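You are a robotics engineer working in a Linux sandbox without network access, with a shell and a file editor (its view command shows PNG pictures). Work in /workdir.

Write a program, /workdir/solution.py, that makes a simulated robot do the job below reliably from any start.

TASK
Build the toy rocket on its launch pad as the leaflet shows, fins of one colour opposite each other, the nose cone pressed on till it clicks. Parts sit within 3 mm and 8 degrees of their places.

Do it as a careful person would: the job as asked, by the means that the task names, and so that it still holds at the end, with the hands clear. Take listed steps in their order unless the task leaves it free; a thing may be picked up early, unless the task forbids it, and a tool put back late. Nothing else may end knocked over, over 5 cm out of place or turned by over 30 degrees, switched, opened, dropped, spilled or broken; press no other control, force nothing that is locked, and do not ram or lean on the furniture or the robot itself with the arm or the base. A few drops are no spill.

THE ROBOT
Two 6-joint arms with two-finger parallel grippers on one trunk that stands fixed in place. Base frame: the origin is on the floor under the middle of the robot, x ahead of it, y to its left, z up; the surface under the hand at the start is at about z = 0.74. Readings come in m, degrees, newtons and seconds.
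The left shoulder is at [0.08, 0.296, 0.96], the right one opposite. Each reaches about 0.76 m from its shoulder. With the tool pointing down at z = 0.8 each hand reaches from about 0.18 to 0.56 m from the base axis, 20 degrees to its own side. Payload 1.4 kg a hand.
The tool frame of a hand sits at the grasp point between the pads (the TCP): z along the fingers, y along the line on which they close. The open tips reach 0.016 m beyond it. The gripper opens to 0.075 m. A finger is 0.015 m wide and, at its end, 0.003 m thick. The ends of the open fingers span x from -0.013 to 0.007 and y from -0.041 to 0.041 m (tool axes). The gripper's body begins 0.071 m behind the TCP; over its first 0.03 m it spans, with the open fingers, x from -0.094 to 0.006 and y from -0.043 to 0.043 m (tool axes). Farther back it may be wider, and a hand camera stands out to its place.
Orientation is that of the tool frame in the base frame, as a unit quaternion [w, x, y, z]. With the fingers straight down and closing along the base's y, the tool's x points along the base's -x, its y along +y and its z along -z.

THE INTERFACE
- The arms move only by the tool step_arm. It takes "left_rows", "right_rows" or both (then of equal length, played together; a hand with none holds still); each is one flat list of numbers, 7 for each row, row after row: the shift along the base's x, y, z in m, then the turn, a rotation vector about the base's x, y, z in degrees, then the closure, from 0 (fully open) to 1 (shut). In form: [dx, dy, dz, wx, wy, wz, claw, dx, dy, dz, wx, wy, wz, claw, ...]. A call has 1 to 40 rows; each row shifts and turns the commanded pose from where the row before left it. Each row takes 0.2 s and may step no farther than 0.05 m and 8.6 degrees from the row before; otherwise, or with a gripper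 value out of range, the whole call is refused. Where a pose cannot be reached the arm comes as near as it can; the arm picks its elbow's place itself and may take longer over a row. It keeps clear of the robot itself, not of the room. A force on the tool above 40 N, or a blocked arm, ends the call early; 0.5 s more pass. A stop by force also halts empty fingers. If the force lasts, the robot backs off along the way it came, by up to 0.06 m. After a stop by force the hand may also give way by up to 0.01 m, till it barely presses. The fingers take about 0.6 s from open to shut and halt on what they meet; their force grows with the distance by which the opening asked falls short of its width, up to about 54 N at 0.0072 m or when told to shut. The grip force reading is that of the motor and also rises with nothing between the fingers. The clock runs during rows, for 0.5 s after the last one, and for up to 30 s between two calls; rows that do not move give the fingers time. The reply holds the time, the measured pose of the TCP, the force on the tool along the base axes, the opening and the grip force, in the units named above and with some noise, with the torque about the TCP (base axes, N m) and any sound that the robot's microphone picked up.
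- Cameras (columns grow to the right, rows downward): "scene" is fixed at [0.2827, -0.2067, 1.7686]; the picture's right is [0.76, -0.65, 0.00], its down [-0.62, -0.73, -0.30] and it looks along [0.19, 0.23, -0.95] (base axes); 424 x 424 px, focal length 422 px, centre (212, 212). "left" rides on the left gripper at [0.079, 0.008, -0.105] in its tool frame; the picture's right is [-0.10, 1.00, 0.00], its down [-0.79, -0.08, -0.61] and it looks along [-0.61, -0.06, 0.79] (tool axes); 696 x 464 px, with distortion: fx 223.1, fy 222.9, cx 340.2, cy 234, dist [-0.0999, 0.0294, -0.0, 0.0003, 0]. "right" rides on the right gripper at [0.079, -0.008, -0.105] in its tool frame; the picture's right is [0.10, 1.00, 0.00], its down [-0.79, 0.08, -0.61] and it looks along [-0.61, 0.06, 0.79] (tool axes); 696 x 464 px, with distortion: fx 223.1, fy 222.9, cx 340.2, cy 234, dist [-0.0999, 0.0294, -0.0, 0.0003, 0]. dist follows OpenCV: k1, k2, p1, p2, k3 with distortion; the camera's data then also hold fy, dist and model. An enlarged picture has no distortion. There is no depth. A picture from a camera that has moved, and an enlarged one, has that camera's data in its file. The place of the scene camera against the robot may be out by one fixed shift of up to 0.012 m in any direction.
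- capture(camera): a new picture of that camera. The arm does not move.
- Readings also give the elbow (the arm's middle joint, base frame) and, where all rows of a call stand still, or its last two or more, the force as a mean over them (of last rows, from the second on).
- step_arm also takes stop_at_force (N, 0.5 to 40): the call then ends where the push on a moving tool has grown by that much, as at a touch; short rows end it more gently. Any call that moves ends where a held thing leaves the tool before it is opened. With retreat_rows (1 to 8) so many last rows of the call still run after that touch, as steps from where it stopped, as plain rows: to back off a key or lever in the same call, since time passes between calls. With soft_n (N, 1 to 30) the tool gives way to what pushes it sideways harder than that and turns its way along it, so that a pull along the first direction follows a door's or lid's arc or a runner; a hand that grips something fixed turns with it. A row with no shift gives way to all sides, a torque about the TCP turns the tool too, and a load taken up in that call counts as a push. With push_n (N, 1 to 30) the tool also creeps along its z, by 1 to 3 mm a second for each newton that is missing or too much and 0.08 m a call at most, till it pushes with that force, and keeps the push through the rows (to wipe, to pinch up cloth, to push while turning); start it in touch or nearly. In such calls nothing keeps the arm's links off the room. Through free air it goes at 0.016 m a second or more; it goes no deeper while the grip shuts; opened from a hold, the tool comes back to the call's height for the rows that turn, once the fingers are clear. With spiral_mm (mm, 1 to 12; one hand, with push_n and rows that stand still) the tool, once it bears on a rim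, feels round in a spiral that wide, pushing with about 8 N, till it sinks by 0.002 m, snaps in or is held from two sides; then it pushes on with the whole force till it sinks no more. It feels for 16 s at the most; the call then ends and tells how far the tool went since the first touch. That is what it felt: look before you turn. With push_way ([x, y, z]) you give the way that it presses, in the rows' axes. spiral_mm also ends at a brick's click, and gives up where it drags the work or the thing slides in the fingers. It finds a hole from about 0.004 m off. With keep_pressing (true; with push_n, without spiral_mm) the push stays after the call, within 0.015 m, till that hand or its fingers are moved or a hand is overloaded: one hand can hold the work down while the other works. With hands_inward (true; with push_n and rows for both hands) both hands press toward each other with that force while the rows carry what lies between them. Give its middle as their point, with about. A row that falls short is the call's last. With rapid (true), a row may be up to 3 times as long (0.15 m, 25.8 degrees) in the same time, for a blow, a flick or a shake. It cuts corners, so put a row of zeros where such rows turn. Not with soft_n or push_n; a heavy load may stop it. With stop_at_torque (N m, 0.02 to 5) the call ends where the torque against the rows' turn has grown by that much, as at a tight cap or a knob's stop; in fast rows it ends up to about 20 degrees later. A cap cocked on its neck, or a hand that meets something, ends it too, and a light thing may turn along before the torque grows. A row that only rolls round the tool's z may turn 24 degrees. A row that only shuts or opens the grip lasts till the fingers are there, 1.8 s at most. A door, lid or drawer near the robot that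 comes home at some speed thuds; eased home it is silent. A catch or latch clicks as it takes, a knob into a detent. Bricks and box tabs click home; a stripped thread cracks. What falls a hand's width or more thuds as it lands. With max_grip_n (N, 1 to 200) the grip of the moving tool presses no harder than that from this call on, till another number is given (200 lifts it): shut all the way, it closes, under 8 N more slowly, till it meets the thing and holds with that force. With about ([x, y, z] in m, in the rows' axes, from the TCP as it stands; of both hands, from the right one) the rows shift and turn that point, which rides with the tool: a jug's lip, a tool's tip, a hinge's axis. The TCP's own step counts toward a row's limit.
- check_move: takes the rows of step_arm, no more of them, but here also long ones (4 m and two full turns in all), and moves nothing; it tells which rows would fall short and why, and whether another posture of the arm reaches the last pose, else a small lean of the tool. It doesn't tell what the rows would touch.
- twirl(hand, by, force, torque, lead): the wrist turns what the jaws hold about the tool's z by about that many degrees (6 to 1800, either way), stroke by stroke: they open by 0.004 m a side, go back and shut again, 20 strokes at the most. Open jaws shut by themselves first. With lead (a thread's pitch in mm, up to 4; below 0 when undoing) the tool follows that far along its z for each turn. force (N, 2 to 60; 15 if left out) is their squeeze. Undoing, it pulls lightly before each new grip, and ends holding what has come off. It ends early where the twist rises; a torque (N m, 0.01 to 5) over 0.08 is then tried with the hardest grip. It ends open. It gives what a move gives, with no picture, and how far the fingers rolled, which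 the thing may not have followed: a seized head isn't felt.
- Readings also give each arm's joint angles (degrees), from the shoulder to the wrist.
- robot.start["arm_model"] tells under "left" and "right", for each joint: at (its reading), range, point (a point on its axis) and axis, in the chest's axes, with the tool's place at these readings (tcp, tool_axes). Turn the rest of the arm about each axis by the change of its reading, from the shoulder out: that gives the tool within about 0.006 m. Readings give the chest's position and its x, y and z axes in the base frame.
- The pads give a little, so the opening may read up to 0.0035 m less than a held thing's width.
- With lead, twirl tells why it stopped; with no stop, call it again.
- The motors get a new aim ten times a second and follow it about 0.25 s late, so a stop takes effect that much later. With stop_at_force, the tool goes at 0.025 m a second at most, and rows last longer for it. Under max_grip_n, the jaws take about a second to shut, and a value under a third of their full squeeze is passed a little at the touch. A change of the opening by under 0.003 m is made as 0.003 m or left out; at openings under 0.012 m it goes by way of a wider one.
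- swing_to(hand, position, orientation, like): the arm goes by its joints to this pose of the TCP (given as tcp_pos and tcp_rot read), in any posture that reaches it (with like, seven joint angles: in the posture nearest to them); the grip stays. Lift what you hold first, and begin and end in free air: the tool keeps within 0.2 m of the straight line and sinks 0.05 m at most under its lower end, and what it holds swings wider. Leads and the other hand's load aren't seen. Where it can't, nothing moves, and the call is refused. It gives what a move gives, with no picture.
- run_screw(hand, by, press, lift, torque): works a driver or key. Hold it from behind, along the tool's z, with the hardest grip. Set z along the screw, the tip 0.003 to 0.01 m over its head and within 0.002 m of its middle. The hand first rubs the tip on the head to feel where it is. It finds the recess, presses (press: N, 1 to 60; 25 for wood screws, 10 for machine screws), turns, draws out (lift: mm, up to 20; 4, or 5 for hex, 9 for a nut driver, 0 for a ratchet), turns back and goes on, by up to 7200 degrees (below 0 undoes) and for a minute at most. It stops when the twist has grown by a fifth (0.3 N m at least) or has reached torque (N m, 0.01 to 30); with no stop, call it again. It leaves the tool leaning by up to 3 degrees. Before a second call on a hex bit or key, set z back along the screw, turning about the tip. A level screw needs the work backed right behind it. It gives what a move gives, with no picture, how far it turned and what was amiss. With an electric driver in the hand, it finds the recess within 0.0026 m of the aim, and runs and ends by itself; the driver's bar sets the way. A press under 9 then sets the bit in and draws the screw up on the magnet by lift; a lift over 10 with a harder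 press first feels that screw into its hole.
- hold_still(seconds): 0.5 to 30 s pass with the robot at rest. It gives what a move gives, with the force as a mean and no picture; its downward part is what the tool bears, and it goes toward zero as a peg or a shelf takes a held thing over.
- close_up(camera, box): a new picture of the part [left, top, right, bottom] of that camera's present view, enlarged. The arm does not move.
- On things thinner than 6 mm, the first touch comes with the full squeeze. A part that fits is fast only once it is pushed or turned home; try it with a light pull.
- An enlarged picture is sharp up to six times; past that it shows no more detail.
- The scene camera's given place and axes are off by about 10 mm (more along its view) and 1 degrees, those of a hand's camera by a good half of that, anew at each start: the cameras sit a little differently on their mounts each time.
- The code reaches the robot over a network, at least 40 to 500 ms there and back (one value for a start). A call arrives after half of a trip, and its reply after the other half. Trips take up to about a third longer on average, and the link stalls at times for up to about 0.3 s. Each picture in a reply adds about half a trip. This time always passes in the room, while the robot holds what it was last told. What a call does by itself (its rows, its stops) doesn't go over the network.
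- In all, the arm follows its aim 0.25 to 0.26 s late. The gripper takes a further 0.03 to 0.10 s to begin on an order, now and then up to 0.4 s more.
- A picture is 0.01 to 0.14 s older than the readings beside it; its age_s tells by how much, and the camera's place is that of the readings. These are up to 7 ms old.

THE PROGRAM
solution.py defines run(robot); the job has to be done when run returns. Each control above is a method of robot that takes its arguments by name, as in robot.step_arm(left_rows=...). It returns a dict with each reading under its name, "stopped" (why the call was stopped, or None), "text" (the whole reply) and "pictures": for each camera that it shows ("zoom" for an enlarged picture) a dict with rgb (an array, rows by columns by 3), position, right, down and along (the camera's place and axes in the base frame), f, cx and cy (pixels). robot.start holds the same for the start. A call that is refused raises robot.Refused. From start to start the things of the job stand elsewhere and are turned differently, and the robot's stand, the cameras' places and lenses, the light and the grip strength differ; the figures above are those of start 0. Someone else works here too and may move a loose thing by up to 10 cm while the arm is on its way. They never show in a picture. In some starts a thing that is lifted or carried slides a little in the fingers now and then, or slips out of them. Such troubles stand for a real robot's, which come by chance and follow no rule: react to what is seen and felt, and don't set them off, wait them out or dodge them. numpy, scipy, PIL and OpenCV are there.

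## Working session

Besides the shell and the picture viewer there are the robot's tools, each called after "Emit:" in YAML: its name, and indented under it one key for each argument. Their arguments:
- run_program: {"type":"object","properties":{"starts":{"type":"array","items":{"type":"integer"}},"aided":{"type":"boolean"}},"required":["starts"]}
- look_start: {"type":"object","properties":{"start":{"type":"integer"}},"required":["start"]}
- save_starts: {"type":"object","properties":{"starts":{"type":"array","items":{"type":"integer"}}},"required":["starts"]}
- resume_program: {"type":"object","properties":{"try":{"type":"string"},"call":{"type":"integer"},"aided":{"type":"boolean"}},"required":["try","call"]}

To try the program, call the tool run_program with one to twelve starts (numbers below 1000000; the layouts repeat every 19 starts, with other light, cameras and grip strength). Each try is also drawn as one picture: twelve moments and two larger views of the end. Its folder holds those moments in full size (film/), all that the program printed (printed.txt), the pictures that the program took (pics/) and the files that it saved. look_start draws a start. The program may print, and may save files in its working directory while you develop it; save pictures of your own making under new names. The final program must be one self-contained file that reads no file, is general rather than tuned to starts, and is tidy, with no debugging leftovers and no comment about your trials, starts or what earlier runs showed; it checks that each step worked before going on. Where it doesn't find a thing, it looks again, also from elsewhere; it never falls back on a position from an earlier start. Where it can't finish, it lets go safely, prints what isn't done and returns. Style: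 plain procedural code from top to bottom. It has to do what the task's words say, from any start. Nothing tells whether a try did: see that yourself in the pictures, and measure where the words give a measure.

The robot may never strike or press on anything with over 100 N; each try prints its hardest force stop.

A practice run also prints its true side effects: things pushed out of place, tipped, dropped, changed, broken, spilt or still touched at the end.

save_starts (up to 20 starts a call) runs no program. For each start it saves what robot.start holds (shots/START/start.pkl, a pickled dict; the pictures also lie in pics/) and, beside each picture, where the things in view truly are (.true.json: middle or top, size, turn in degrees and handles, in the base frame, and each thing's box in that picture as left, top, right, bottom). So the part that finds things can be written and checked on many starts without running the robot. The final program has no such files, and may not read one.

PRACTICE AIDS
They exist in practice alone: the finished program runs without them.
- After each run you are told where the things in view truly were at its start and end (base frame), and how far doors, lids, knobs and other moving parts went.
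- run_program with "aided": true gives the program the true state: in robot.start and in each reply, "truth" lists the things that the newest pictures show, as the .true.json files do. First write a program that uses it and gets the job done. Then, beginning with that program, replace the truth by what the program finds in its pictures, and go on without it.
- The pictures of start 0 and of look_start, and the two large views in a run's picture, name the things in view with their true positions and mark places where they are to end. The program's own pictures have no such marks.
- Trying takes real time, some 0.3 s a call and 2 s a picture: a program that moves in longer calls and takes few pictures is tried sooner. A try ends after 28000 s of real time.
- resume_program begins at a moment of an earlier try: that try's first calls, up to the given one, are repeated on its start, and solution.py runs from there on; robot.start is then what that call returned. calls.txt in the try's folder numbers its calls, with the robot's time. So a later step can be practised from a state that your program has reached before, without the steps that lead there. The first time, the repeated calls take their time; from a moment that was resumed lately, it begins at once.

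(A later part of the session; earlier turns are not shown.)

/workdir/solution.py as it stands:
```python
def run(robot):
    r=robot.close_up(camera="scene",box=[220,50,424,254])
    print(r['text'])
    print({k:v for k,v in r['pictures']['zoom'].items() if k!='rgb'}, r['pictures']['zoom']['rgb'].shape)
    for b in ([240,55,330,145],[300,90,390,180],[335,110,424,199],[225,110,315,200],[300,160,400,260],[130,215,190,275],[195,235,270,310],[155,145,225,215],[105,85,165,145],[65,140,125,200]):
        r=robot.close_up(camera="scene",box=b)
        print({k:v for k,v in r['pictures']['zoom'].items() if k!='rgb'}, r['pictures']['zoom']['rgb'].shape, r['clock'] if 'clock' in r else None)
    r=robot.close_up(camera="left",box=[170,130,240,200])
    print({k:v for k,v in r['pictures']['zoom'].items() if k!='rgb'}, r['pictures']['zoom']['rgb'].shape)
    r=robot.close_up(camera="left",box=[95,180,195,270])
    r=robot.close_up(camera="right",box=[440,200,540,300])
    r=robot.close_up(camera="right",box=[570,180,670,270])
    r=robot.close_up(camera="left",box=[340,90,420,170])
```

View /workdir/dev/a.png

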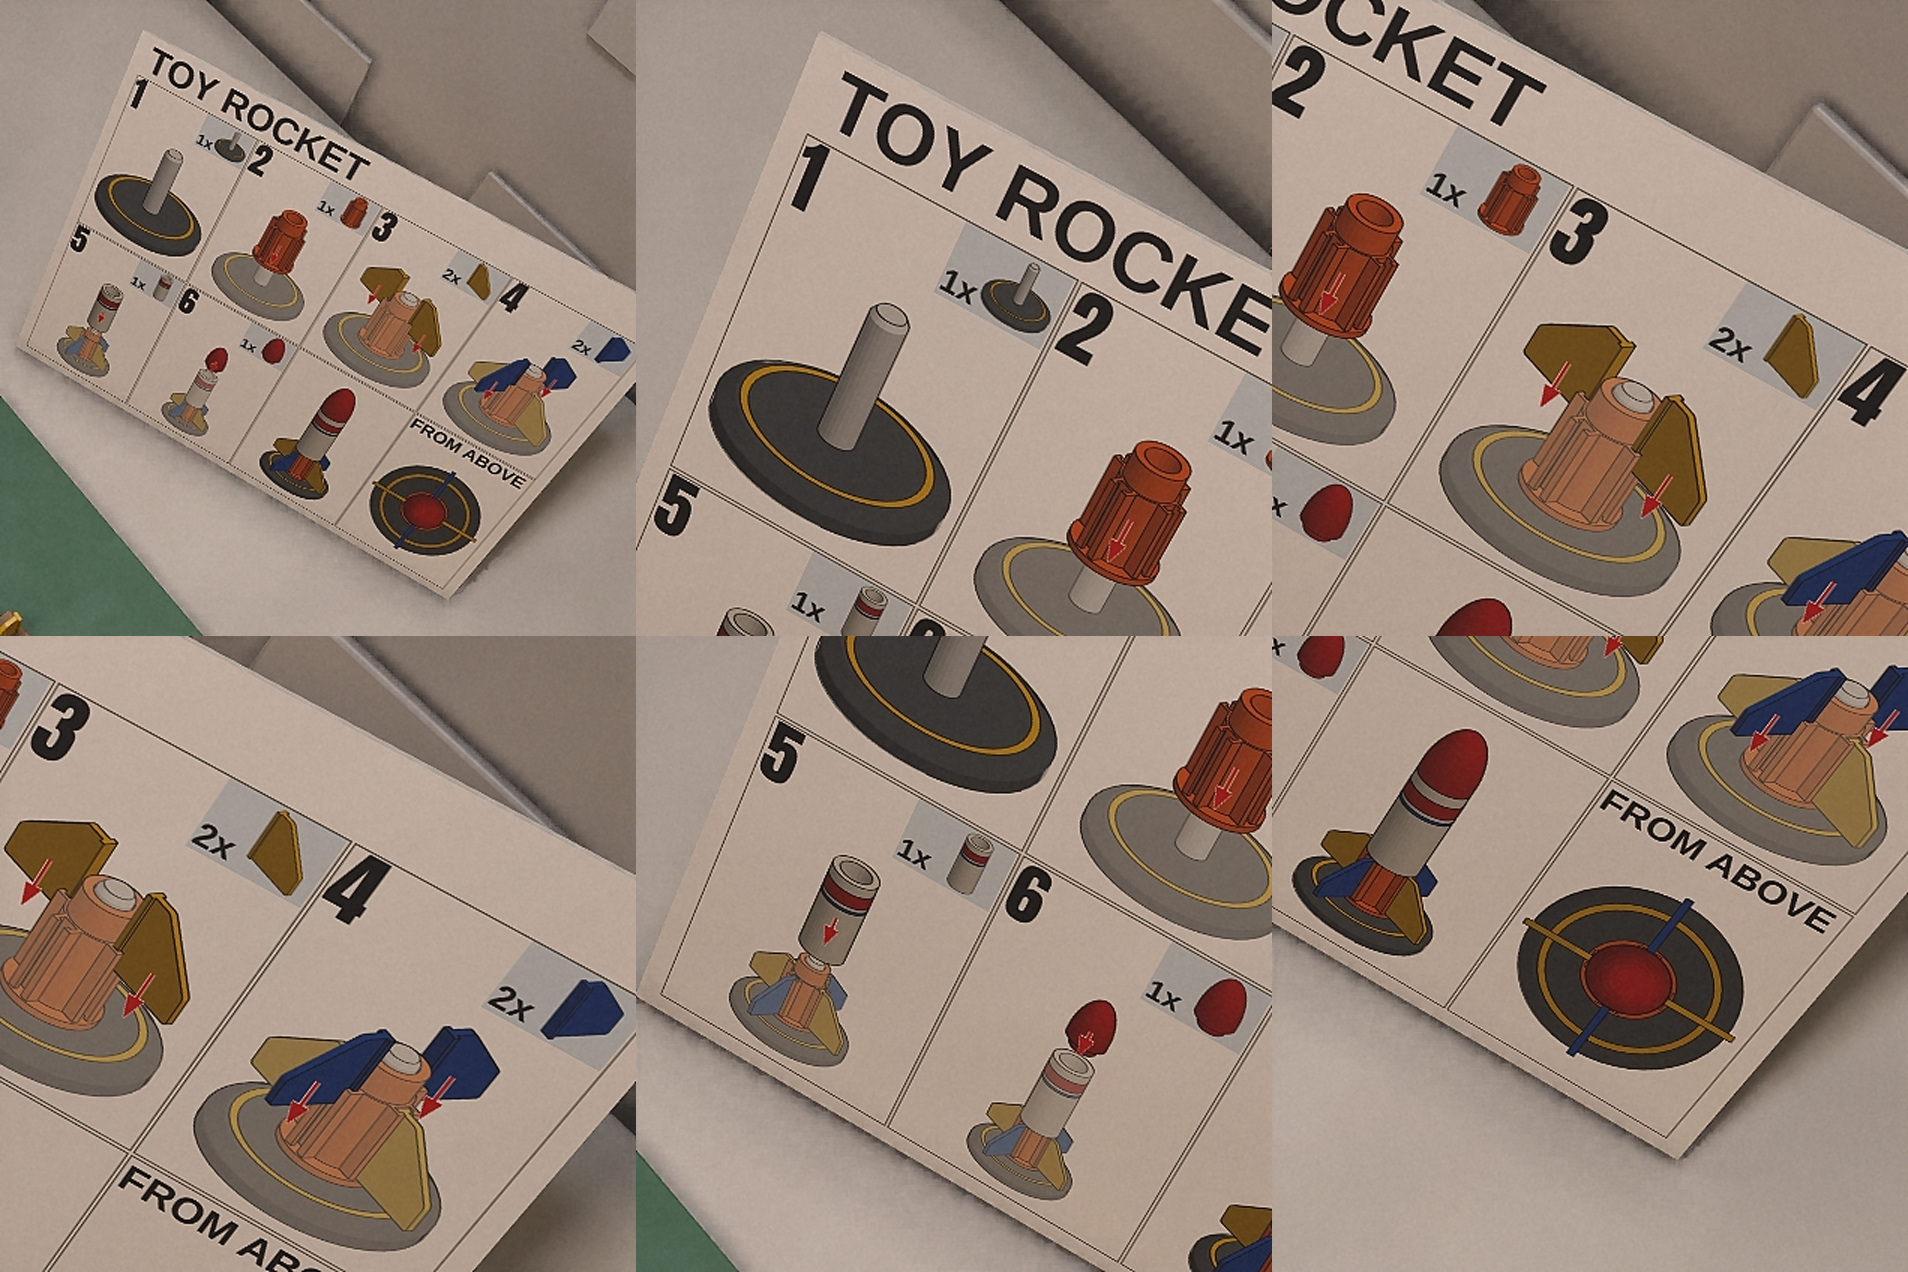

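View /workdir/dev/b.png

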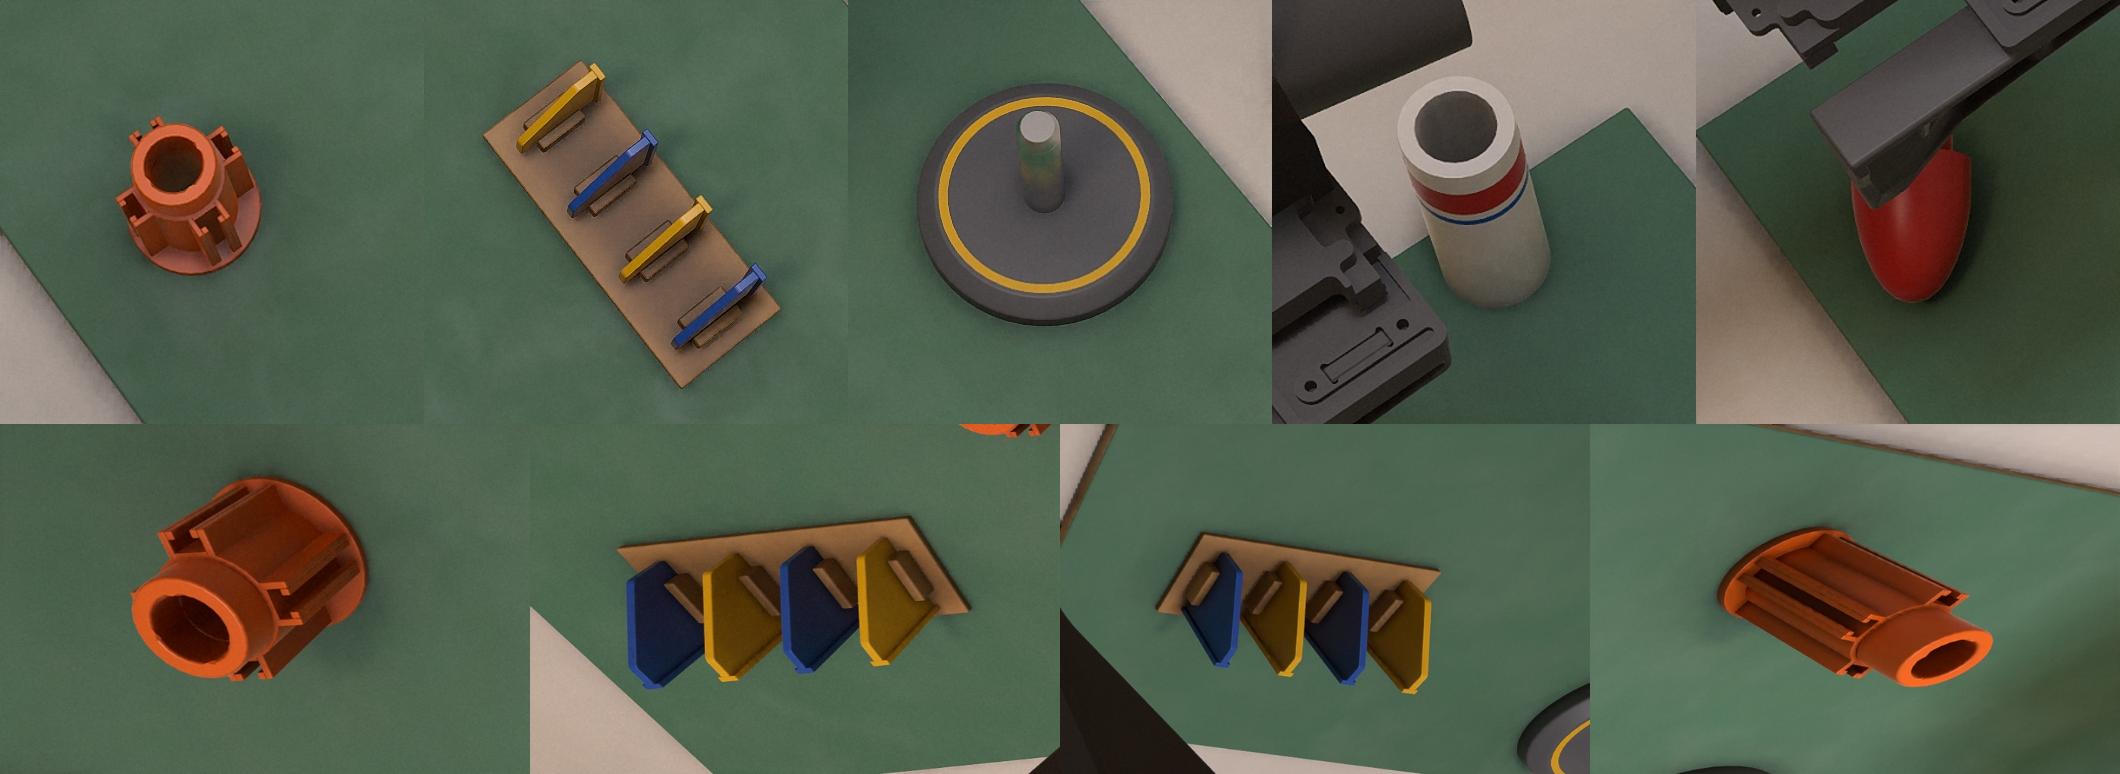

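View /workdir/dev/sheet1.png

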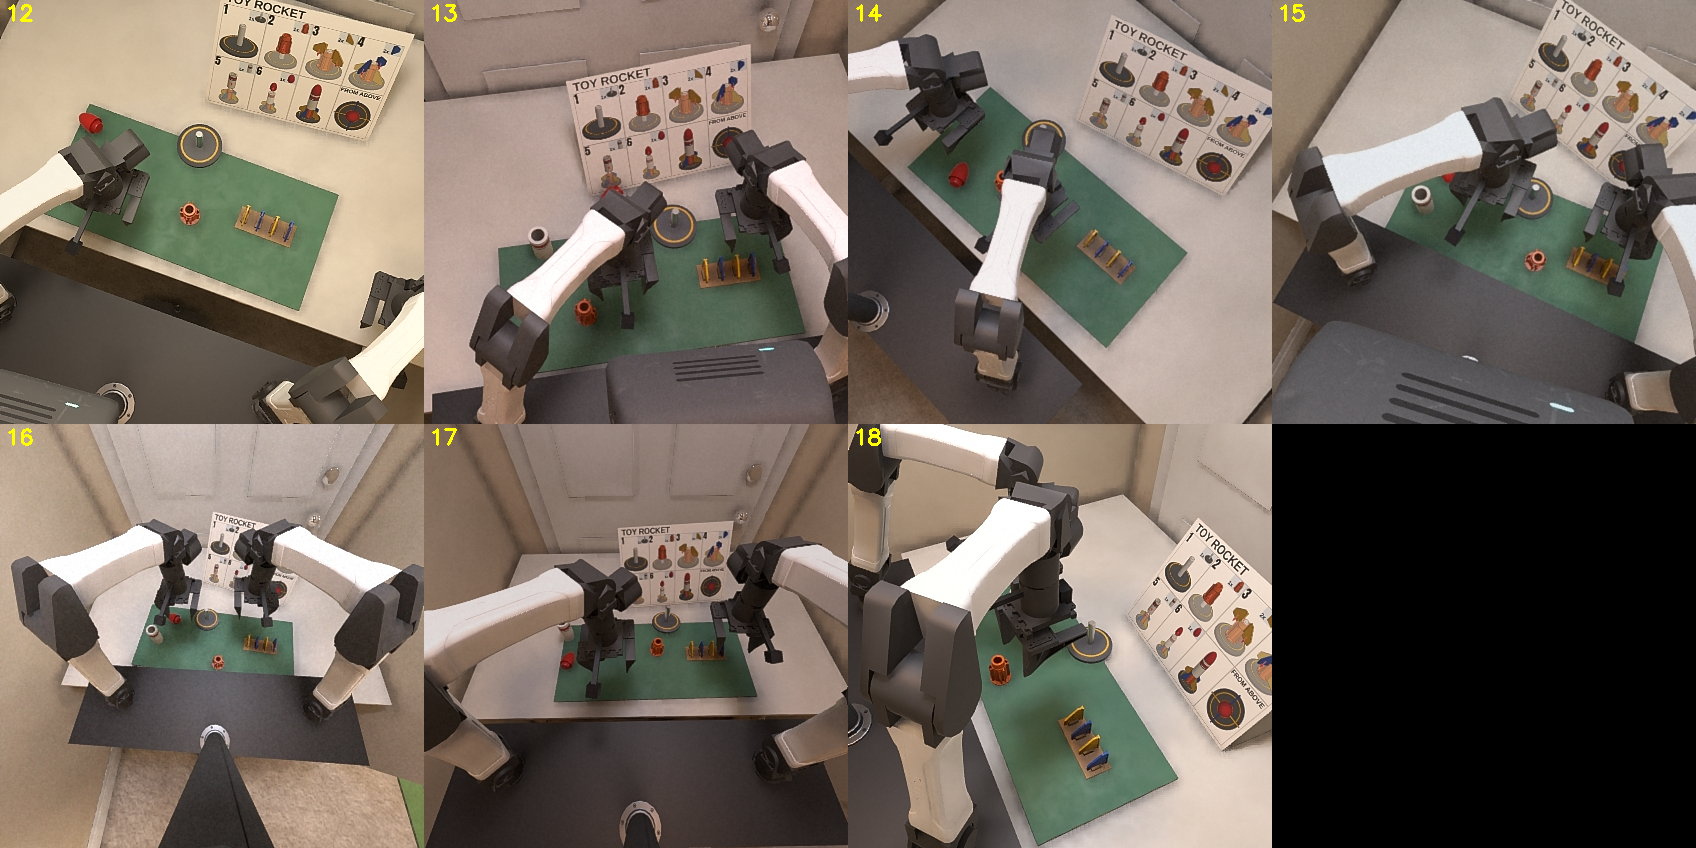

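```bash
cd /workdir; cat > dev/kin.py <<'E'
import numpy as np, pickle
from scipy.spatial.transform import Rotation as Rot
JOINTS=[0,1,3,4,5,6]
def rv(v): return Rot.from_rotvec(v).as_matrix()
def rx(a): return rv([np.radians(a),0,0])
def ry(a): return rv([0,np.radians(a),0])
def rz(a): return rv([0,0,np.radians(a)])
def pose(R,p):
    T=np.eye(4);T[:3,:3]=R;T[:3,3]=p;return T
def quat(q): return Rot.from_quat([q[1],q[2],q[3],q[0]]).as_matrix()
def ortho(M):
    u,_,v=np.linalg.svd(M);return u@v
def arm_from(start,side):
    m=start['arm_model'][side]
    C=np.array(start['chest axes']).T; c=np.array(start['chest position'])
    ax=np.array([C@m['axis'][j] for j in JOINTS]); ax/=np.linalg.norm(ax,axis=1)[:,None]
    return dict(at=np.radians([m['at'][j] for j in JOINTS]),lim=np.radians([m['range'][j] for j in JOINTS]),
      pt=np.array([C@m['point'][j]+c for j in JOINTS]),ax=ax,T=pose(ortho(C@np.array(m['tool_axes']).T),C@m['tcp']+c))
def fk(a,q,jac=False):
    T=np.eye(4);P=[];A=[]
    for j in range(6):
        P.append(T[:3,:3]@a['pt'][j]+T[:3,3]);A.append(T[:3,:3]@a['ax'][j])
        R=rv(a['ax'][j]*(q[j]-a['at'][j]))
        T=T@pose(R,a['pt'][j]-R@a['pt'][j])
    T=T@a['T']
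    if not jac: return T
    A=np.array(A);P=np.array(P)
    return T,np.vstack([np.cross(A,T[:3,3]-P).T,A.T]),P
def err(T,G):
    return np.r_[G[:3,3]-T[:3,3],Rot.from_matrix(G[:3,:3]@T[:3,:3].T).as_rotvec()]
def ik(a,G,q0,margin=0):
    q=np.array(q0,float);W=np.array([1,1,1,.2,.2,.2])
    for i in range(80):
        T,J,_=fk(a,q,True);e=err(T,G)*W
        if np.linalg.norm(e)<1e-6:break
        J=J*W[:,None]
        d=np.linalg.solve(J.T@J+1e-5*np.eye(6),J.T@e)
        d*=min(1,0.3/np.abs(d).max())
        q=np.clip(q+d,a['lim'][:,0]+margin,a['lim'][:,1]-margin)
    return q,np.linalg.norm(e)
DOWN=np.diag([-1.,1,-1])
def tool(yaw,lean): return rz(yaw)@ry(-lean)@DOWN
E
cat > dev/reach.py <<'E'
from kin import *
np.set_printoptions(precision=1,suppress=True,linewidth=200)
s=pickle.load(open('../shots/0/start.pkl','rb'))
a=arm_from(s,'left')
for lean in (-30,-15,0,15,30,45,60,90):
    print('lean',lean)
    for z in (0.77,0.82,0.88,0.95,1.02):
        ok=[]
        for r in np.arange(0.08,0.8,0.02):
            q,e=ik(a,pose(tool(0,lean),[0.06+r,0.3,z]),a['at'],np.radians(3))
            if e<1e-4: ok.append((r,np.degrees(q)))
        if ok: print('  z',z,'r %.2f..%.2f'%(ok[0][0],ok[-1][0]),ok[0][1],ok[-1][1])
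E
cd dev; python3 reach.py
```

```text
lean -30
  z 0.77 r 0.08..0.34 [  0.   28.8 143.8  37.5  90.    0. ] [ 0.  68.9 57.9 83.2 90.   0. ]
  z 0.82 r 0.08..0.32 [  0.   16.4 142.6  51.1  90.    0. ] [ 0.  58.1 67.4 84.5 90.   0. ]
  z 0.88 r 0.08..0.26 [  0.    4.5 137.7  67.8  90.    0. ] [ 0.  39.  87.8 83.2 90.   0. ]
lean -15
  z 0.77 r 0.08..0.42 [  0.   12.1 155.9  27.   90.    0. ] [ 0.  75.2 36.9 82.9 90.   0. ]
  z 0.82 r 0.08..0.40 [  0.   -1.9 152.2  44.7  90.    0. ] [ 0.  63.2 49.4 82.5 90.   0. ]
  z 0.88 r 0.08..0.36 [  0.  -12.9 144.2  63.7  90.    0. ] [ 0.  47.7 64.4 82.8 90.   0. ]
  z 0.95 r 0.08..0.26 [  0.  -18.6 131.4  82.3  90.    0. ] [ 0.  21.1 90.7 83.2 90.   0. ]
lean 0
  z 0.77 r 0.08..0.48 [  0.   -7.3 168.   19.3  90.    0. ] [ 0.  73.5 35.9 70.6 90.   0. ]
  z 0.82 r 0.08..0.48 [  0.  -23.3 161.3  42.   90.    0. ] [ 0.  73.6 24.3 82.1 90.   0. ]
  z 0.88 r 0.08..0.44 [  0.  -32.  150.4  61.7  90.    0. ] [ 0.  53.4 49.7 76.9 90.   0. ]
  z 0.95 r 0.08..0.40 [  0.  -34.1 135.2  78.9  90.    0. ] [ 0.  41.2 55.3 83.5 90.   0. ]
  z 1.02 r 0.20..0.24 [  0.   -5.5 100.7  84.8  90.    0. ] [ 0.   3.2 92.2 84.6 90.   0. ]
lean 15
  z 0.77 r 0.14..0.54 [  0.   -9.7 168.4   6.3  90.    0. ] [ 0.  71.3 39.5 54.2 90.   0. ]
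  z 0.82 r 0.08..0.54 [  0.  -50.4 169.   46.4  90.    0. ] [ 0.  70.4 30.  64.6 90.   0. ]
  z 0.88 r 0.08..0.52 [  0.  -53.3 155.7  62.6  90.    0. ] [ 0.  60.9 34.8 69.3 90.   0. ]
  z 0.95 r 0.08..0.48 [  0.  -50.4 139.1  76.2  90.    0. ] [ 0.  47.4 43.8 73.8 90.   0. ]
  z 1.02 r 0.12..0.44 [  0.  -36.  118.9  82.2  90.    0. ] [ 0.  39.9 40.2 84.9 90.   0. ]
lean 30
  z 0.77 r 0.20..0.60 [  0.   -4.3 170.2 -15.9  90.    0. ] [ 0.  71.2 42.8 36.  90.   0. ]
  z 0.82 r 0.16..0.60 [  0.  -39.2 169.9  19.3  90.    0. ] [ 0.  68.7 36.4 44.9 90.   0. ]
  z 0.88 r 0.08..0.58 [  0.  -77.  159.7  67.4  90.    0. ] [ 0.  59.  41.6 49.5 90.   0. ]
  z 0.95 r 0.08..0.56 [  0.  -67.6 143.1  74.5  90.    0. ] [ 0.  54.5 33.9 61.6 90.   0. ]
  z 1.02 r 0.08..0.52 [  0.  -58.1 125.2  82.9  90.    0. ] [ 0.  45.8 33.  71.1 90.   0. ]
lean 45
  z 0.77 r 0.26..0.66 [  0.   11.5 171.1 -47.6  90.    0. ] [ 0.  75.3 41.3 18.4 90.   0. ]
  z 0.82 r 0.24..0.66 [  0.  -19.2 171.2 -17.   90.    0. ] [ 0.  71.4 37.7 26.  90.   0. ]
  z 0.88 r 0.14..0.66 [  0.  -79.8 166.4  48.4  90.    0. ] [ 0.  74.  18.7 42.3 90.   0. ]
  z 0.95 r 0.10..0.62 [  0.1 -81.2 148.3  68.   90.    0. ] [ 0.  53.1 43.2 38.7 90.   0. ]
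  z 1.02 r 0.08..0.60 [ -0.1 -72.8 130.   77.8  89.9  -0.1] [ 0.  52.9 27.  55.1 90.   0. ]
lean 60
  z 0.77 r 0.32..0.72 [  0.   34.2 167.4 -81.6  90.    0. ] [ 0.  89.6 21.7  8.6 90.   0. ]
  z 0.82 r 0.32..0.72 [  0.    9.4 168.  -57.4  90.    0. ] [ 0.  83.2 23.6 13.3 90.   0. ]
  z 0.88 r 0.28..0.70 [  0.  -28.6 169.8 -21.2  90.    0. ] [ 0.  67.  42.4 10.6 90.   0. ]
  z 0.95 r 0.18..0.70 [  0.  -78.8 159.9  38.8  90.    0. ] [ 0.  71.  18.4 30.6 90.   0. ]
  z 1.02 r 0.12..0.66 [ -0.4 -81.9 139.7  62.2  89.6  -0.2] [ 0. 52. 39. 29. 90.  0.]
lean 90
  z 0.77 r 0.60..0.74 [  0.   70.2 102.3 -82.5  90.    0. ] [  0.   93.5  41.2 -44.7  90.    0. ]
  z 0.82 r 0.58..0.76 [  0.   58.5 113.2 -81.7  90.    0. ] [  0.   91.4  33.1 -34.5  90.    0. ]
  z 0.88 r 0.52..0.76 [  0.   40.6 132.8 -83.3  90.    0. ] [  0.   80.5  41.6 -32.1  90.    0. ]
  z 0.95 r 0.36..0.76 [  0.   -1.  170.3 -79.4  90.    0. ] [  0.   72.4  41.7 -24.2  90.    0. ]
  z 1.02 r 0.24..0.76 [  0.  -83.  170.2   2.8  90.    0. ] [  0.   69.9  30.8 -10.7  90.    0. ]
```

View /workdir/runs/002_start0/film.png

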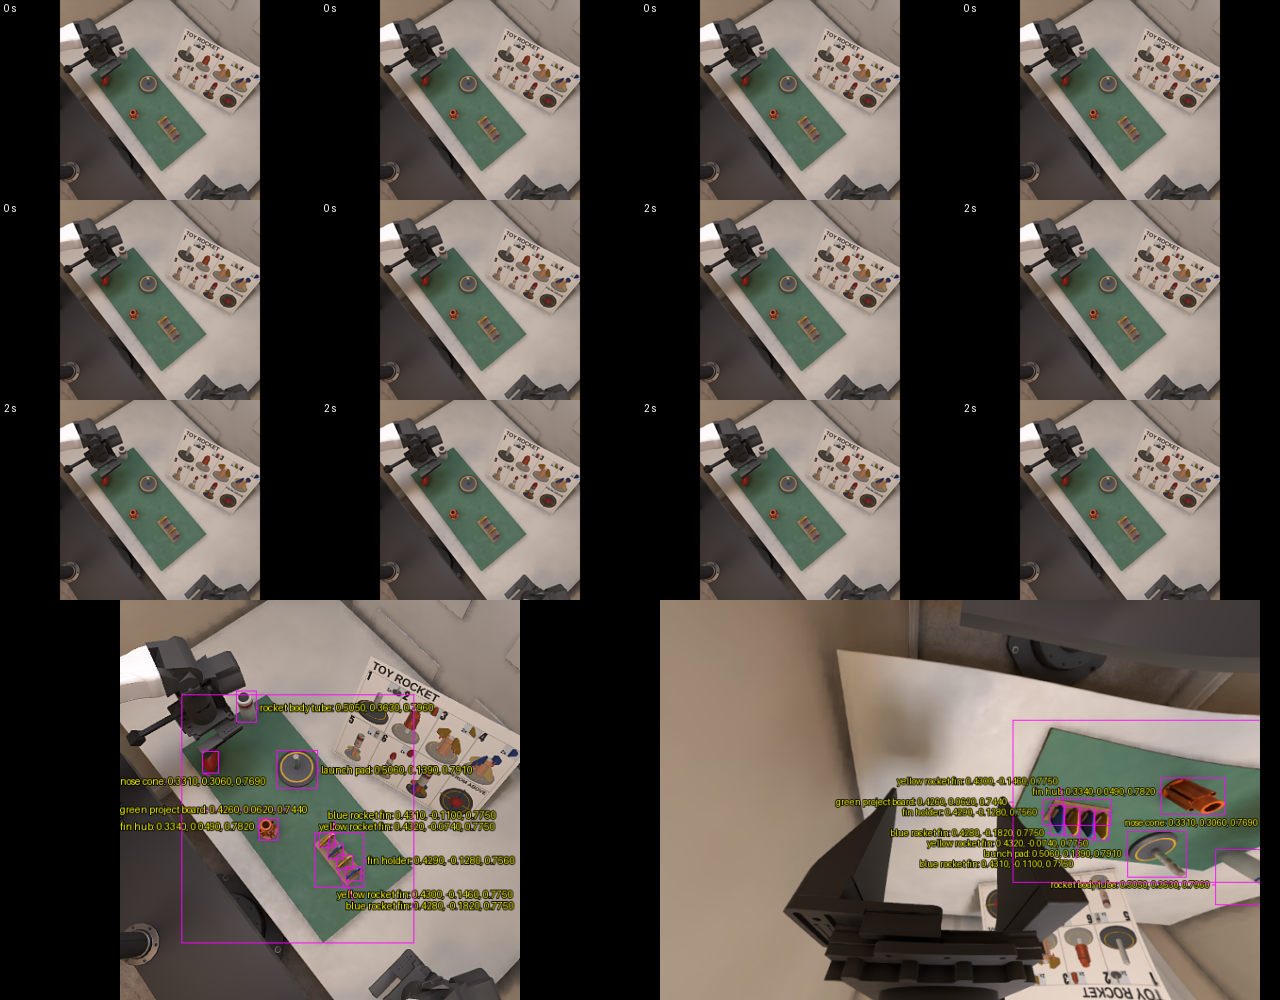

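```bash
cd /workdir; cat > dev/lab.py <<'E'
import time, pickle
LOG=[]
S={}
def note(tag,r,**kw):
    d={k:v for k,v in r.items() if k not in('arm_model',)}
    d['tag']=tag; d['cmd']={h:S[h]['cmd'].copy() for h in ('left','right')}; d.update(kw)
    LOG.append(d); S['last']=r if 'left_tcp_pos' in r else S['last']
    return r
def init(robot):
    S['robot']=robot;S['last']=robot.start
    for h in('left','right'):
        S[h]=dict(cmd=meas(h),claw=0.0)
    note('start',robot.start)
def meas(h,r=None):
    r=r or S['last']
    return pose(quat(r[h+'_tcp_rot']),r[h+'_tcp_pos'])
def go(h,G,claw=None,step=0.03,turn=6,rest=0,tag='go',**kw):
    e=err(S[h]['cmd'],G)
    n=int(max(1,np.ceil(np.linalg.norm(e[:3])/step),np.ceil(np.degrees(np.linalg.norm(e[3:]))/turn)))
    if claw is not None: S[h]['claw']=claw
    rows=[list(e[:3]/n)+list(np.degrees(e[3:])/n)+[S[h]['claw']]]*n+[[0]*6+[S[h]['claw']]]*rest
    for i in range(0,len(rows),40):
        r=S['robot'].step_arm(**{h+'_rows':[float(x) for row in rows[i:i+40] for x in row]},**kw)
    S[h]['cmd']=G.copy()
    return note(tag,r)
def show(h,tag=''):
    r=S['last'];e=err(S[h]['cmd'],meas(h))
    print(tag,'err',np.round(e[:3]*1000,1),np.round(np.degrees(e[3:]),2),'q',r[h+'_joint angles'],'F',r[h+'_ft_force'],r['stopped'],r['clock'])
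def shift(T,d,w=(0,0,0)):
    return pose(rv(np.radians(w))@T[:3,:3],T[:3,3]+d)
def save():
    for d in LOG:
        if 'pictures' in d: d['pictures']={k:dict(v) for k,v in d['pictures'].items()}
    pickle.dump(LOG,open('log.pkl','wb'))
E
cat > dev/e1.py <<'E'
def run(robot):
    init(robot);h='right'
    t=time.time()
    r=go(h,pose(tool(0,0),[0.36,-0.2,0.88]));show(h,'big')
    print(r['text'],list(r['pictures']),time.time()-t)
    for i in range(3):
        go(h,S[h]['cmd']);show(h,'still')
    for ax in range(3):
        for sg,n in((1,8),(-1,10)):
            for i in range(n):
                d=np.zeros(3);d[ax]=sg*0.001
                go(h,shift(S[h]['cmd'],d));show(h,f'{ax} {sg}')
    print(time.time()-t)
    save()
E
cat dev/kin.py dev/lab.py dev/e1.py > solution.py
```

```text
(no output)
```

Emit:
run_program:
  starts: [0]

```text
start 0: the program ran to its end; ended at 47 s after 58 calls; force stops 0; side effects: none; picture: runs/003_start0/film.png
truly, at the start (base frame, m): launch pad middle [0.506, 0.139, 0.791], turned -101.0 degrees; fin hub middle [0.334, 0.049, 0.782], turned 176.0 degrees; yellow rocket fin middle [0.432, -0.074, 0.775], turned 178.0 degrees; blue rocket fin middle [0.431, -0.11, 0.775], turned 178.0 degrees; yellow rocket fin middle [0.43, -0.146, 0.775], turned 178.0 degrees; blue rocket fin middle [0.428, -0.182, 0.775], turned 178.0 degrees; rocket body tube middle [0.505, 0.363, 0.796], turned -22.0 degrees; nose cone middle [0.331, 0.306, 0.769], turned -128.0 degrees; green project board middle [0.426, 0.062, 0.744], turned -92.0 degrees; fin holder middle [0.429, -0.128, 0.756], turned -92.0 degrees
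truly, at the end (base frame, m): launch pad middle [0.506, 0.139, 0.791], turned -101.0 degrees; fin hub middle [0.334, 0.049, 0.782], turned 176.0 degrees; yellow rocket fin middle [0.432, -0.074, 0.775], turned 178.0 degrees; blue rocket fin middle [0.431, -0.11, 0.775], turned 178.0 degrees; yellow rocket fin middle [0.43, -0.146, 0.775], turned 178.0 degrees; blue rocket fin middle [0.428, -0.182, 0.775], turned 178.0 degrees; rocket body tube middle [0.505, 0.363, 0.796], turned -22.0 degrees; nose cone middle [0.331, 0.306, 0.769], turned -128.0 degrees; fin holder middle [0.429, -0.128, 0.756], turned -92.0 degrees; green project board middle [0.426, 0.062, 0.744], turned -92.0 degrees; rocket leaflet middle [0.772, -0.054, 0.873], turned -73.0 degrees
 ] [ 0.    0.57 -0.23] q [16.5, 22.6, 0.0, 101.2, 56.9, 89.8, 16.8] F [2.6, 1.7, 0.0] None 31.7
1 -1 err [-1.4  2.7 -2.3] [ 0.    0.69 -0.23] q [16.5, 22.5, 0.0, 101.2, 56.9, 89.8, 16.7] F [2.4, 0.9, 1.0] None 32.4
1 -1 err [-1.   2.4 -2.3] [ 0.    0.69 -0.34] q [16.3, 22.5, 0.0, 101.3, 56.9, 89.8, 16.6] F [2.3, 1.5, 0.1] None 33.2
2 1 err [-1.   2.1 -3.3] [ 0.    0.69 -0.34] q [16.2, 22.5, 0.0, 101.3, 56.9, 89.8, 16.5] F [1.8, 1.9, -1.1] None 34.0
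2 1 err [-1.2  2.1 -4.2] [ 0.    0.8  -0.34] q [16.2, 22.5, 0.0, 101.3, 56.9, 89.8, 16.5] F [2.2, 0.8, -0.7] None 34.8
2 1 err [-1.2  2.  -5.1] [ 0.    0.8  -0.34] q [16.2, 22.5, 0.0, 101.3, 57.0, 89.8, 16.5] F [1.1, 1.1, 1.0] None 35.6
2 1 err [-1.4  2.  -6.1] [ 0.    0.8  -0.34] q [16.2, 22.5, 0.0, 101.3, 57.0, 89.8, 16.5] F [1.7, 1.4, -0.2] None 36.4
2 1 err [-1.5  2.  -7. ] [ 0.    0.8  -0.34] q [16.2, 22.5, 0.0, 101.3, 57.0, 89.8, 16.5] F [0.6, 0.8, -0.1] None 37.2
2 1 err [-1.5  1.9 -7.9] [ 0.    0.8  -0.34] q [16.2, 22.5, 0.0, 101.2, 57.1, 89.8, 16.5] F [0.5, 0.7, -1.0] None 38.0
2 1 err [-1.7  1.7 -8.6] [ 0.    0.92 -0.34] q [16.2, 22.5, 0.0, 101.2, 57.1, 89.8, 16.5] F [0.2, 0.2, -0.7] None 38.7
2 1 err [-2.3  1.6 -9.6] [-0.11  1.03 -0.34] q [16.2, 22.5, 0.0, 101.2, 57.3, 89.8, 16.5] F [1.5, 0.6, -1.9] None 39.5
2 -1 err [-2.2  1.5 -8.4] [-0.11  1.03 -0.34] q [16.2, 22.4, 0.0, 101.2, 57.3, 89.8, 16.5] F [0.7, 1.4, -0.8] None 40.3
2 -1 err [-2.1  1.5 -7.3] [ 0.    0.92 -0.34] q [16.2, 22.4, 0.0, 101.2, 57.3, 89.8, 16.5] F [1.0, 0.6, -0.5] None 41.1
2 -1 err [-2.   1.7 -6.4] [ 0.    0.92 -0.34] q [16.2, 22.4, 0.0, 101.2, 57.2, 89.8, 16.5] F [1.4, 0.8, -1.0] None 41.9
2 -1 err [-1.9  1.7 -5.4] [ 0.    0.8  -0.34] q [16.2, 22.4, 0.0, 101.2, 57.2, 89.8, 16.5] F [0.9, 0.8, -0.2] None 42.7
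2 -1 err [-1.8  1.7 -4.4] [ 0.    0.8  -0.34] q [16.2, 22.4, 0.0, 101.2, 57.2, 89.8, 16.5] F [1.7, 0.8, 0.2] None 43.5
2 -1 err [-1.4  1.8 -3.5] [ 0.    0.8  -0.34] q [16.2, 22.4, 0.0, 101.3, 57.1, 89.8, 16.5] F [1.3, -0.2, -0.4] None 44.2
2 -1 err [-1.4  1.8 -2.5] [ 0.    0.8  -0.34] q [16.2, 22.4, 0.0, 101.3, 57.1, 89.8, 16.5] F [1.1, 0.7, 0.5] None 45.0
2 -1 err [-1.3  1.7 -1.9] [ 0.    0.8  -0.34] q [16.2, 22.4, 0.0, 101.3, 57.0, 89.8, 16.5] F [2.5, 0.5, 0.3] None 45.8
2 -1 err [-0.7  1.8 -1.1] [ 0.    0.57 -0.34] q [16.2, 22.4, 0.0, 101.4, 56.8, 89.8, 16.4] F [1.8, 0.0, 0.7] None 46.6
2 -1 err [-0.5  1.9 -0.3] [ 0.11  0.46 -0.34] q [16.2, 22.4, 0.0, 101.4, 56.7, 89.8, 16.4] F [1.5, 1.2, 0.9] None 47.4
26.249268293380737
```

```bash
cd /workdir; d=$(ls -d runs/*|tail -1); ls $d; cat $d/printed.txt
```

```text
calls.txt
film
film.png
log.pkl
pics
printed.txt
solution.py
big err [-6.2 -4.1 -0.2] [0.   1.15 0.46] q [15.8, 21.9, 0.0, 101.8, 57.4, 89.7, 15.2] F [-2.0, -0.6, -0.4] None 2.6
clock: 2.6
left_tcp_pos: [0.3157, 0.239, 1.003]
left_tcp_rot: [0.003, 0.002, 1.0, 0.003]
left_ft_force: [-0.5, -0.9, -0.3]
left_wrist_torque: [-0.01, -0.02, 0.02]
left_gripper_width: 0.0749
left_finger_force: 0.1
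left_joint angles: [11.7, 7.3, 0.0, 91.6, 80.9, 90.4, 11.5]
left_elbow: [0.113, 0.289, 1.2219]
right_tcp_pos: [0.3538, -0.2041, 0.8798]
right_tcp_rot: [-0.01, -0.004, 1.0, 0.0]
right_ft_force: [-2.0, -0.6, -0.4]
right_wrist_torque: [0.02, 0.03, 0.08]
right_gripper_width: 0.0749
right_finger_force: 0.1
right_joint angles: [15.8, 21.9, 0.0, 101.8, 57.4, 89.7, 15.2]
right_elbow: [0.174, -0.268, 1.2051]
right joints allow a turn about the tool's z of: [100.0, -140.0]
chest position: [0.0, -0.0, 0.9599]
chest axes: [[1.0, 0.0, 0.0], [0.0, 1.0, 0.0], [0.0, 0.0, 1.0]] [] 1.309208631515503
still err [-4.8 -3.3 -0.1] [0.   0.69 0.23] q [15.8, 21.9, 0.0, 101.8, 57.1, 89.8, 15.6] F [-1.7, 0.1, 0.2] None 3.4
still err [-4.8 -3.3 -0.1] [0.11 0.69 0.23] q [15.8, 21.9, 0.0, 101.7, 57.1, 89.8, 15.6] F [-2.2, -0.2, -0.6] None 4.2
still err [-4.7 -3.2 -0.1] [0.11 0.69 0.23] q [15.8, 21.9, 0.0, 101.7, 57.1, 89.8, 15.6] F [-1.6, -0.9, 0.4] None 4.9
0 1 err [-5.6 -3.2 -0.1] [0.11 0.69 0.23] q [15.8, 21.9, 0.0, 101.7, 57.1, 89.8, 15.6] F [-2.2, -0.5, -0.8] None 5.7
0 1 err [-6.6 -3.1  0. ] [0.11 0.69 0.23] q [15.8, 21.9, 0.0, 101.7, 57.1, 89.8, 15.6] F [-2.0, -0.6, -1.0] None 6.5
0 1 err [-6.7 -2.9  0.3] [0.11 0.46 0.23] q [15.8, 21.9, 0.0, 101.5, 57.1, 89.8, 15.6] F [-2.5, -1.9, 0.2] None 7.3
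0 1 err [-5.5 -2.3  1.1] [0.23 0.34 0.23] q [15.8, 22.0, 0.0, 101.1, 57.1, 89.8, 15.6] F [-2.6, -1.7, 0.0] None 8.1
0 1 err [-5.5 -2.   1.3] [0.23 0.23 0.23] q [15.8, 22.2, 0.0, 100.9, 57.1, 89.8, 15.7] F [-2.0, -1.9, -0.3] None 8.9
0 1 err [-6.3 -2.   0.9] [0.23 0.23 0.23] q [15.8, 22.3, 0.0, 100.8, 57.1, 89.8, 15.6] F [-2.1, -2.1, -0.3] None 9.7
0 1 err [-5.6 -1.6  0.5] [0.23 0.11 0.23] q [15.8, 22.6, 0.0, 100.4, 57.1, 89.8, 15.6] F [-2.9, -1.8, -0.9] None 10.4
0 1 err [-4.5 -1.4  1.2] [ 0.34 -0.11  0.11] q [15.8, 22.7, 0.0, 100.0, 57.1, 89.8, 15.6] F [-2.5, -1.0, -0.5] None 11.2
0 -1 err [-3.5 -1.3  1.2] [ 0.34 -0.11  0.11] q [15.8, 22.7, 0.0, 100.0, 57.1, 89.8, 15.6] F [-1.8, -0.3, -1.2] None 12.0
0 -1 err [-2.5 -1.2  1.3] [ 0.34 -0.11  0.11] q [15.8, 22.7, 0.0, 100.0, 57.1, 89.8, 15.6] F [-2.7, -0.8, -0.2] None 12.8
0 -1 err [-1.4 -1.1  1.2] [ 0.34 -0.11  0.23] q [15.8, 22.7, 0.0, 100.0, 57.1, 89.8, 15.6] F [-0.8, 0.4, 0.0] None 13.6
0 -1 err [-0.5 -0.9  1.3] [ 0.34 -0.11  0.23] q [15.8, 22.7, 0.0, 100.0, 57.1, 89.8, 15.7] F [-0.5, 0.2, 0.3] None 14.4
0 -1 err [ 0.6 -1.   1.3] [ 0.34 -0.23  0.23] q [15.8, 22.7, 0.0, 100.0, 57.1, 89.8, 15.6] F [0.4, 0.6, 0.9] None 15.2
0 -1 err [ 1.6 -0.9  1.3] [ 0.34 -0.23  0.23] q [15.8, 22.7, 0.0, 100.0, 57.1, 89.8, 15.7] F [0.0, 0.6, 0.4] None 15.9
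0 -1 err [ 2.3 -0.7  1.3] [ 0.34 -0.23  0.23] q [15.9, 22.7, 0.0, 100.1, 57.1, 89.8, 15.7] F [2.5, -0.1, 0.1] None 16.7
0 -1 err [ 2.4 -0.8  0.8] [0.23 0.   0.11] q [15.9, 22.6, 0.0, 100.2, 57.0, 89.8, 15.7] F [3.0, 0.3, 0.8] None 17.5
0 -1 err [ 1.4 -1.4 -0.5] [0.23 0.34 0.11] q [15.9, 22.6, 0.0, 100.6, 57.0, 89.8, 15.8] F [1.9, 0.3, 0.8] None 18.3
0 -1 err [ 2.3 -1.4 -0.5] [0.11 0.34 0.11] q [15.9, 22.6, 0.0, 100.6, 57.0, 89.8, 15.8] F [2.6, 0.1, 1.3] None 19.1
1 1 err [ 1.  -2.  -1.1] [0.11 0.46 0.11] q [16.0, 22.6, 0.0, 100.8, 57.0, 89.8, 15.9] F [1.3, -0.3, 0.4] None 19.9
1 1 err [ 0.8 -2.7 -1.1] [0.11 0.46 0.11] q [16.1, 22.6, 0.0, 100.8, 57.0, 89.8, 16.0] F [2.6, 0.5, 0.7] None 20.7
1 1 err [ 0.1 -1.8 -1. ] [0.11 0.46 0.23] q [16.4, 22.6, 0.0, 100.8, 57.0, 89.8, 16.2] F [2.5, 1.2, 0.1] None 21.4
1 1 err [ 0.  -2.7 -1. ] [0.11 0.46 0.11] q [16.4, 22.6, 0.0, 100.9, 57.0, 89.8, 16.3] F [2.2, -0.5, 0.2] None 22.2
1 1 err [-0.1 -2.6 -1.1] [0.11 0.46 0.11] q [16.6, 22.6, 0.0, 100.9, 57.0, 89.8, 16.4] F [1.7, -0.7, 0.2] None 23.0
1 1 err [-0.6 -2.8 -1. ] [0.11 0.46 0.23] q [16.7, 22.6, 0.0, 100.9, 57.0, 89.8, 16.6] F [1.0, 0.5, -0.5] None 23.8
1 1 err [-0.7 -3.7 -1.1] [0.11 0.57 0.11] q [16.8, 22.6, 0.0, 100.9, 57.0, 89.8, 16.6] F [1.8, -0.4, 0.5] None 24.6
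1 1 err [-1.1 -3.1 -1.1] [0.11 0.57 0.23] q [17.0, 22.6, 0.0, 100.9, 57.0, 89.8, 16.8] F [2.3, 0.1, -0.1] None 25.4
1 -1 err [-1.1 -2.  -1.1] [0.11 0.46 0.23] q [17.0, 22.6, 0.0, 100.9, 57.0, 89.8, 16.9] F [0.5, 0.3, 0.3] None 26.2
1 -1 err [-1.  -1.2 -1.1] [0.11 0.46 0.11] q [17.0, 22.6, 0.0, 100.9, 57.0, 89.8, 16.8] F [0.6, 0.9, 0.4] None 26.9
1 -1 err [-1.  -0.8 -1.1] [0.11 0.46 0.11] q [16.9, 22.6, 0.0, 100.9, 57.0, 89.8, 16.8] F [1.7, 0.8, 0.4] None 27.7
1 -1 err [-1.   0.  -1.1] [0.11 0.46 0.11] q [16.9, 22.6, 0.0, 100.9, 57.0, 89.8, 16.8] F [1.9, 0.3, -0.4] None 28.5
1 -1 err [-0.6  0.5 -1.2] [ 0.11  0.46 -0.11] q [16.7, 22.6, 0.0, 100.9, 57.0, 89.8, 16.8] F [1.6, 0.3, 0.9] None 29.3
1 -1 err [-0.7  1.5 -1.2] [ 0.11  0.46 -0.11] q [16.7, 22.6, 0.0, 100.9, 57.0, 89.8, 16.8] F [1.9, 0.6, 0.5] None 30.1
1 -1 err [-1.1  2.1 -1.7] [ 0.11  0.57 -0.11] q [16.7, 22.6, 0.0, 101.1, 56.9, 89.8, 16.8] F [1.7, 0.6, 0.2] None 30.9
1 -1 err [-0.9  2.1 -2. ] [ 0.    0.57 -0.23] q [16.5, 22.6, 0.0, 101.2, 56.9, 89.8, 16.8] F [2.6, 1.7, 0.0] None 31.7
1 -1 err [-1.4  2.7 -2.3] [ 0.    0.69 -0.23] q [16.5, 22.5, 0.0, 101.2, 56.9, 89.8, 16.7] F [2.4, 0.9, 1.0] None 32.4
1 -1 err [-1.   2.4 -2.3] [ 0.    0.69 -0.34] q [16.3, 22.5, 0.0, 101.3, 56.9, 89.8, 16.6] F [2.3, 1.5, 0.1] None 33.2
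2 1 err [-1.   2.1 -3.3] [ 0.    0.69 -0.34] q [16.2, 22.5, 0.0, 101.3, 56.9, 89.8, 16.5] F [1.8, 1.9, -1.1] None 34.0
2 1 err [-1.2  2.1 -4.2] [ 0.    0.8  -0.34] q [16.2, 22.5, 0.0, 101.3, 56.9, 89.8, 16.5] F [2.2, 0.8, -0.7] None 34.8
2 1 err [-1.2  2.  -5.1] [ 0.    0.8  -0.34] q [16.2, 22.5, 0.0, 101.3, 57.0, 89.8, 16.5] F [1.1, 1.1, 1.0] None 35.6
2 1 err [-1.4  2.  -6.1] [ 0.    0.8  -0.34] q [16.2, 22.5, 0.0, 101.3, 57.0, 89.8, 16.5] F [1.7, 1.4, -0.2] None 36.4
2 1 err [-1.5  2.  -7. ] [ 0.    0.8  -0.34] q [16.2, 22.5, 0.0, 101.3, 57.0, 89.8, 16.5] F [0.6, 0.8, -0.1] None 37.2
2 1 err [-1.5  1.9 -7.9] [ 0.    0.8  -0.34] q [16.2, 22.5, 0.0, 101.2, 57.1, 89.8, 16.5] F [0.5, 0.7, -1.0] None 38.0
2 1 err [-1.7  1.7 -8.6] [ 0.    0.92 -0.34] q [16.2, 22.5, 0.0, 101.2, 57.1, 89.8, 16.5] F [0.2, 0.2, -0.7] None 38.7
2 1 err [-2.3  1.6 -9.6] [-0.11  1.03 -0.34] q [16.2, 22.5, 0.0, 101.2, 57.3, 89.8, 16.5] F [1.5, 0.6, -1.9] None 39.5
2 -1 err [-2.2  1.5 -8.4] [-0.11  1.03 -0.34] q [16.2, 22.4, 0.0, 101.2, 57.3, 89.8, 16.5] F [0.7, 1.4, -0.8] None 40.3
2 -1 err [-2.1  1.5 -7.3] [ 0.    0.92 -0.34] q [16.2, 22.4, 0.0, 101.2, 57.3, 89.8, 16.5] F [1.0, 0.6, -0.5] None 41.1
2 -1 err [-2.   1.7 -6.4] [ 0.    0.92 -0.34] q [16.2, 22.4, 0.0, 101.2, 57.2, 89.8, 16.5] F [1.4, 0.8, -1.0] None 41.9
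2 -1 err [-1.9  1.7 -5.4] [ 0.    0.8  -0.34] q [16.2, 22.4, 0.0, 101.2, 57.2, 89.8, 16.5] F [0.9, 0.8, -0.2] None 42.7
2 -1 err [-1.8  1.7 -4.4] [ 0.    0.8  -0.34] q [16.2, 22.4, 0.0, 101.2, 57.2, 89.8, 16.5] F [1.7, 0.8, 0.2] None 43.5
2 -1 err [-1.4  1.8 -3.5] [ 0.    0.8  -0.34] q [16.2, 22.4, 0.0, 101.3, 57.1, 89.8, 16.5] F [1.3, -0.2, -0.4] None 44.2
2 -1 err [-1.4  1.8 -2.5] [ 0.    0.8  -0.34] q [16.2, 22.4, 0.0, 101.3, 57.1, 89.8, 16.5] F [1.1, 0.7, 0.5] None 45.0
2 -1 err [-1.3  1.7 -1.9] [ 0.    0.8  -0.34] q [16.2, 22.4, 0.0, 101.3, 57.0, 89.8, 16.5] F [2.5, 0.5, 0.3] None 45.8
2 -1 err [-0.7  1.8 -1.1] [ 0.    0.57 -0.34] q [16.2, 22.4, 0.0, 101.4, 56.8, 89.8, 16.4] F [1.8, 0.0, 0.7] None 46.6
2 -1 err [-0.5  1.9 -0.3] [ 0.11  0.46 -0.34] q [16.2, 22.4, 0.0, 101.4, 56.7, 89.8, 16.4] F [1.5, 1.2, 0.9] None 47.4
26.249268293380737
```

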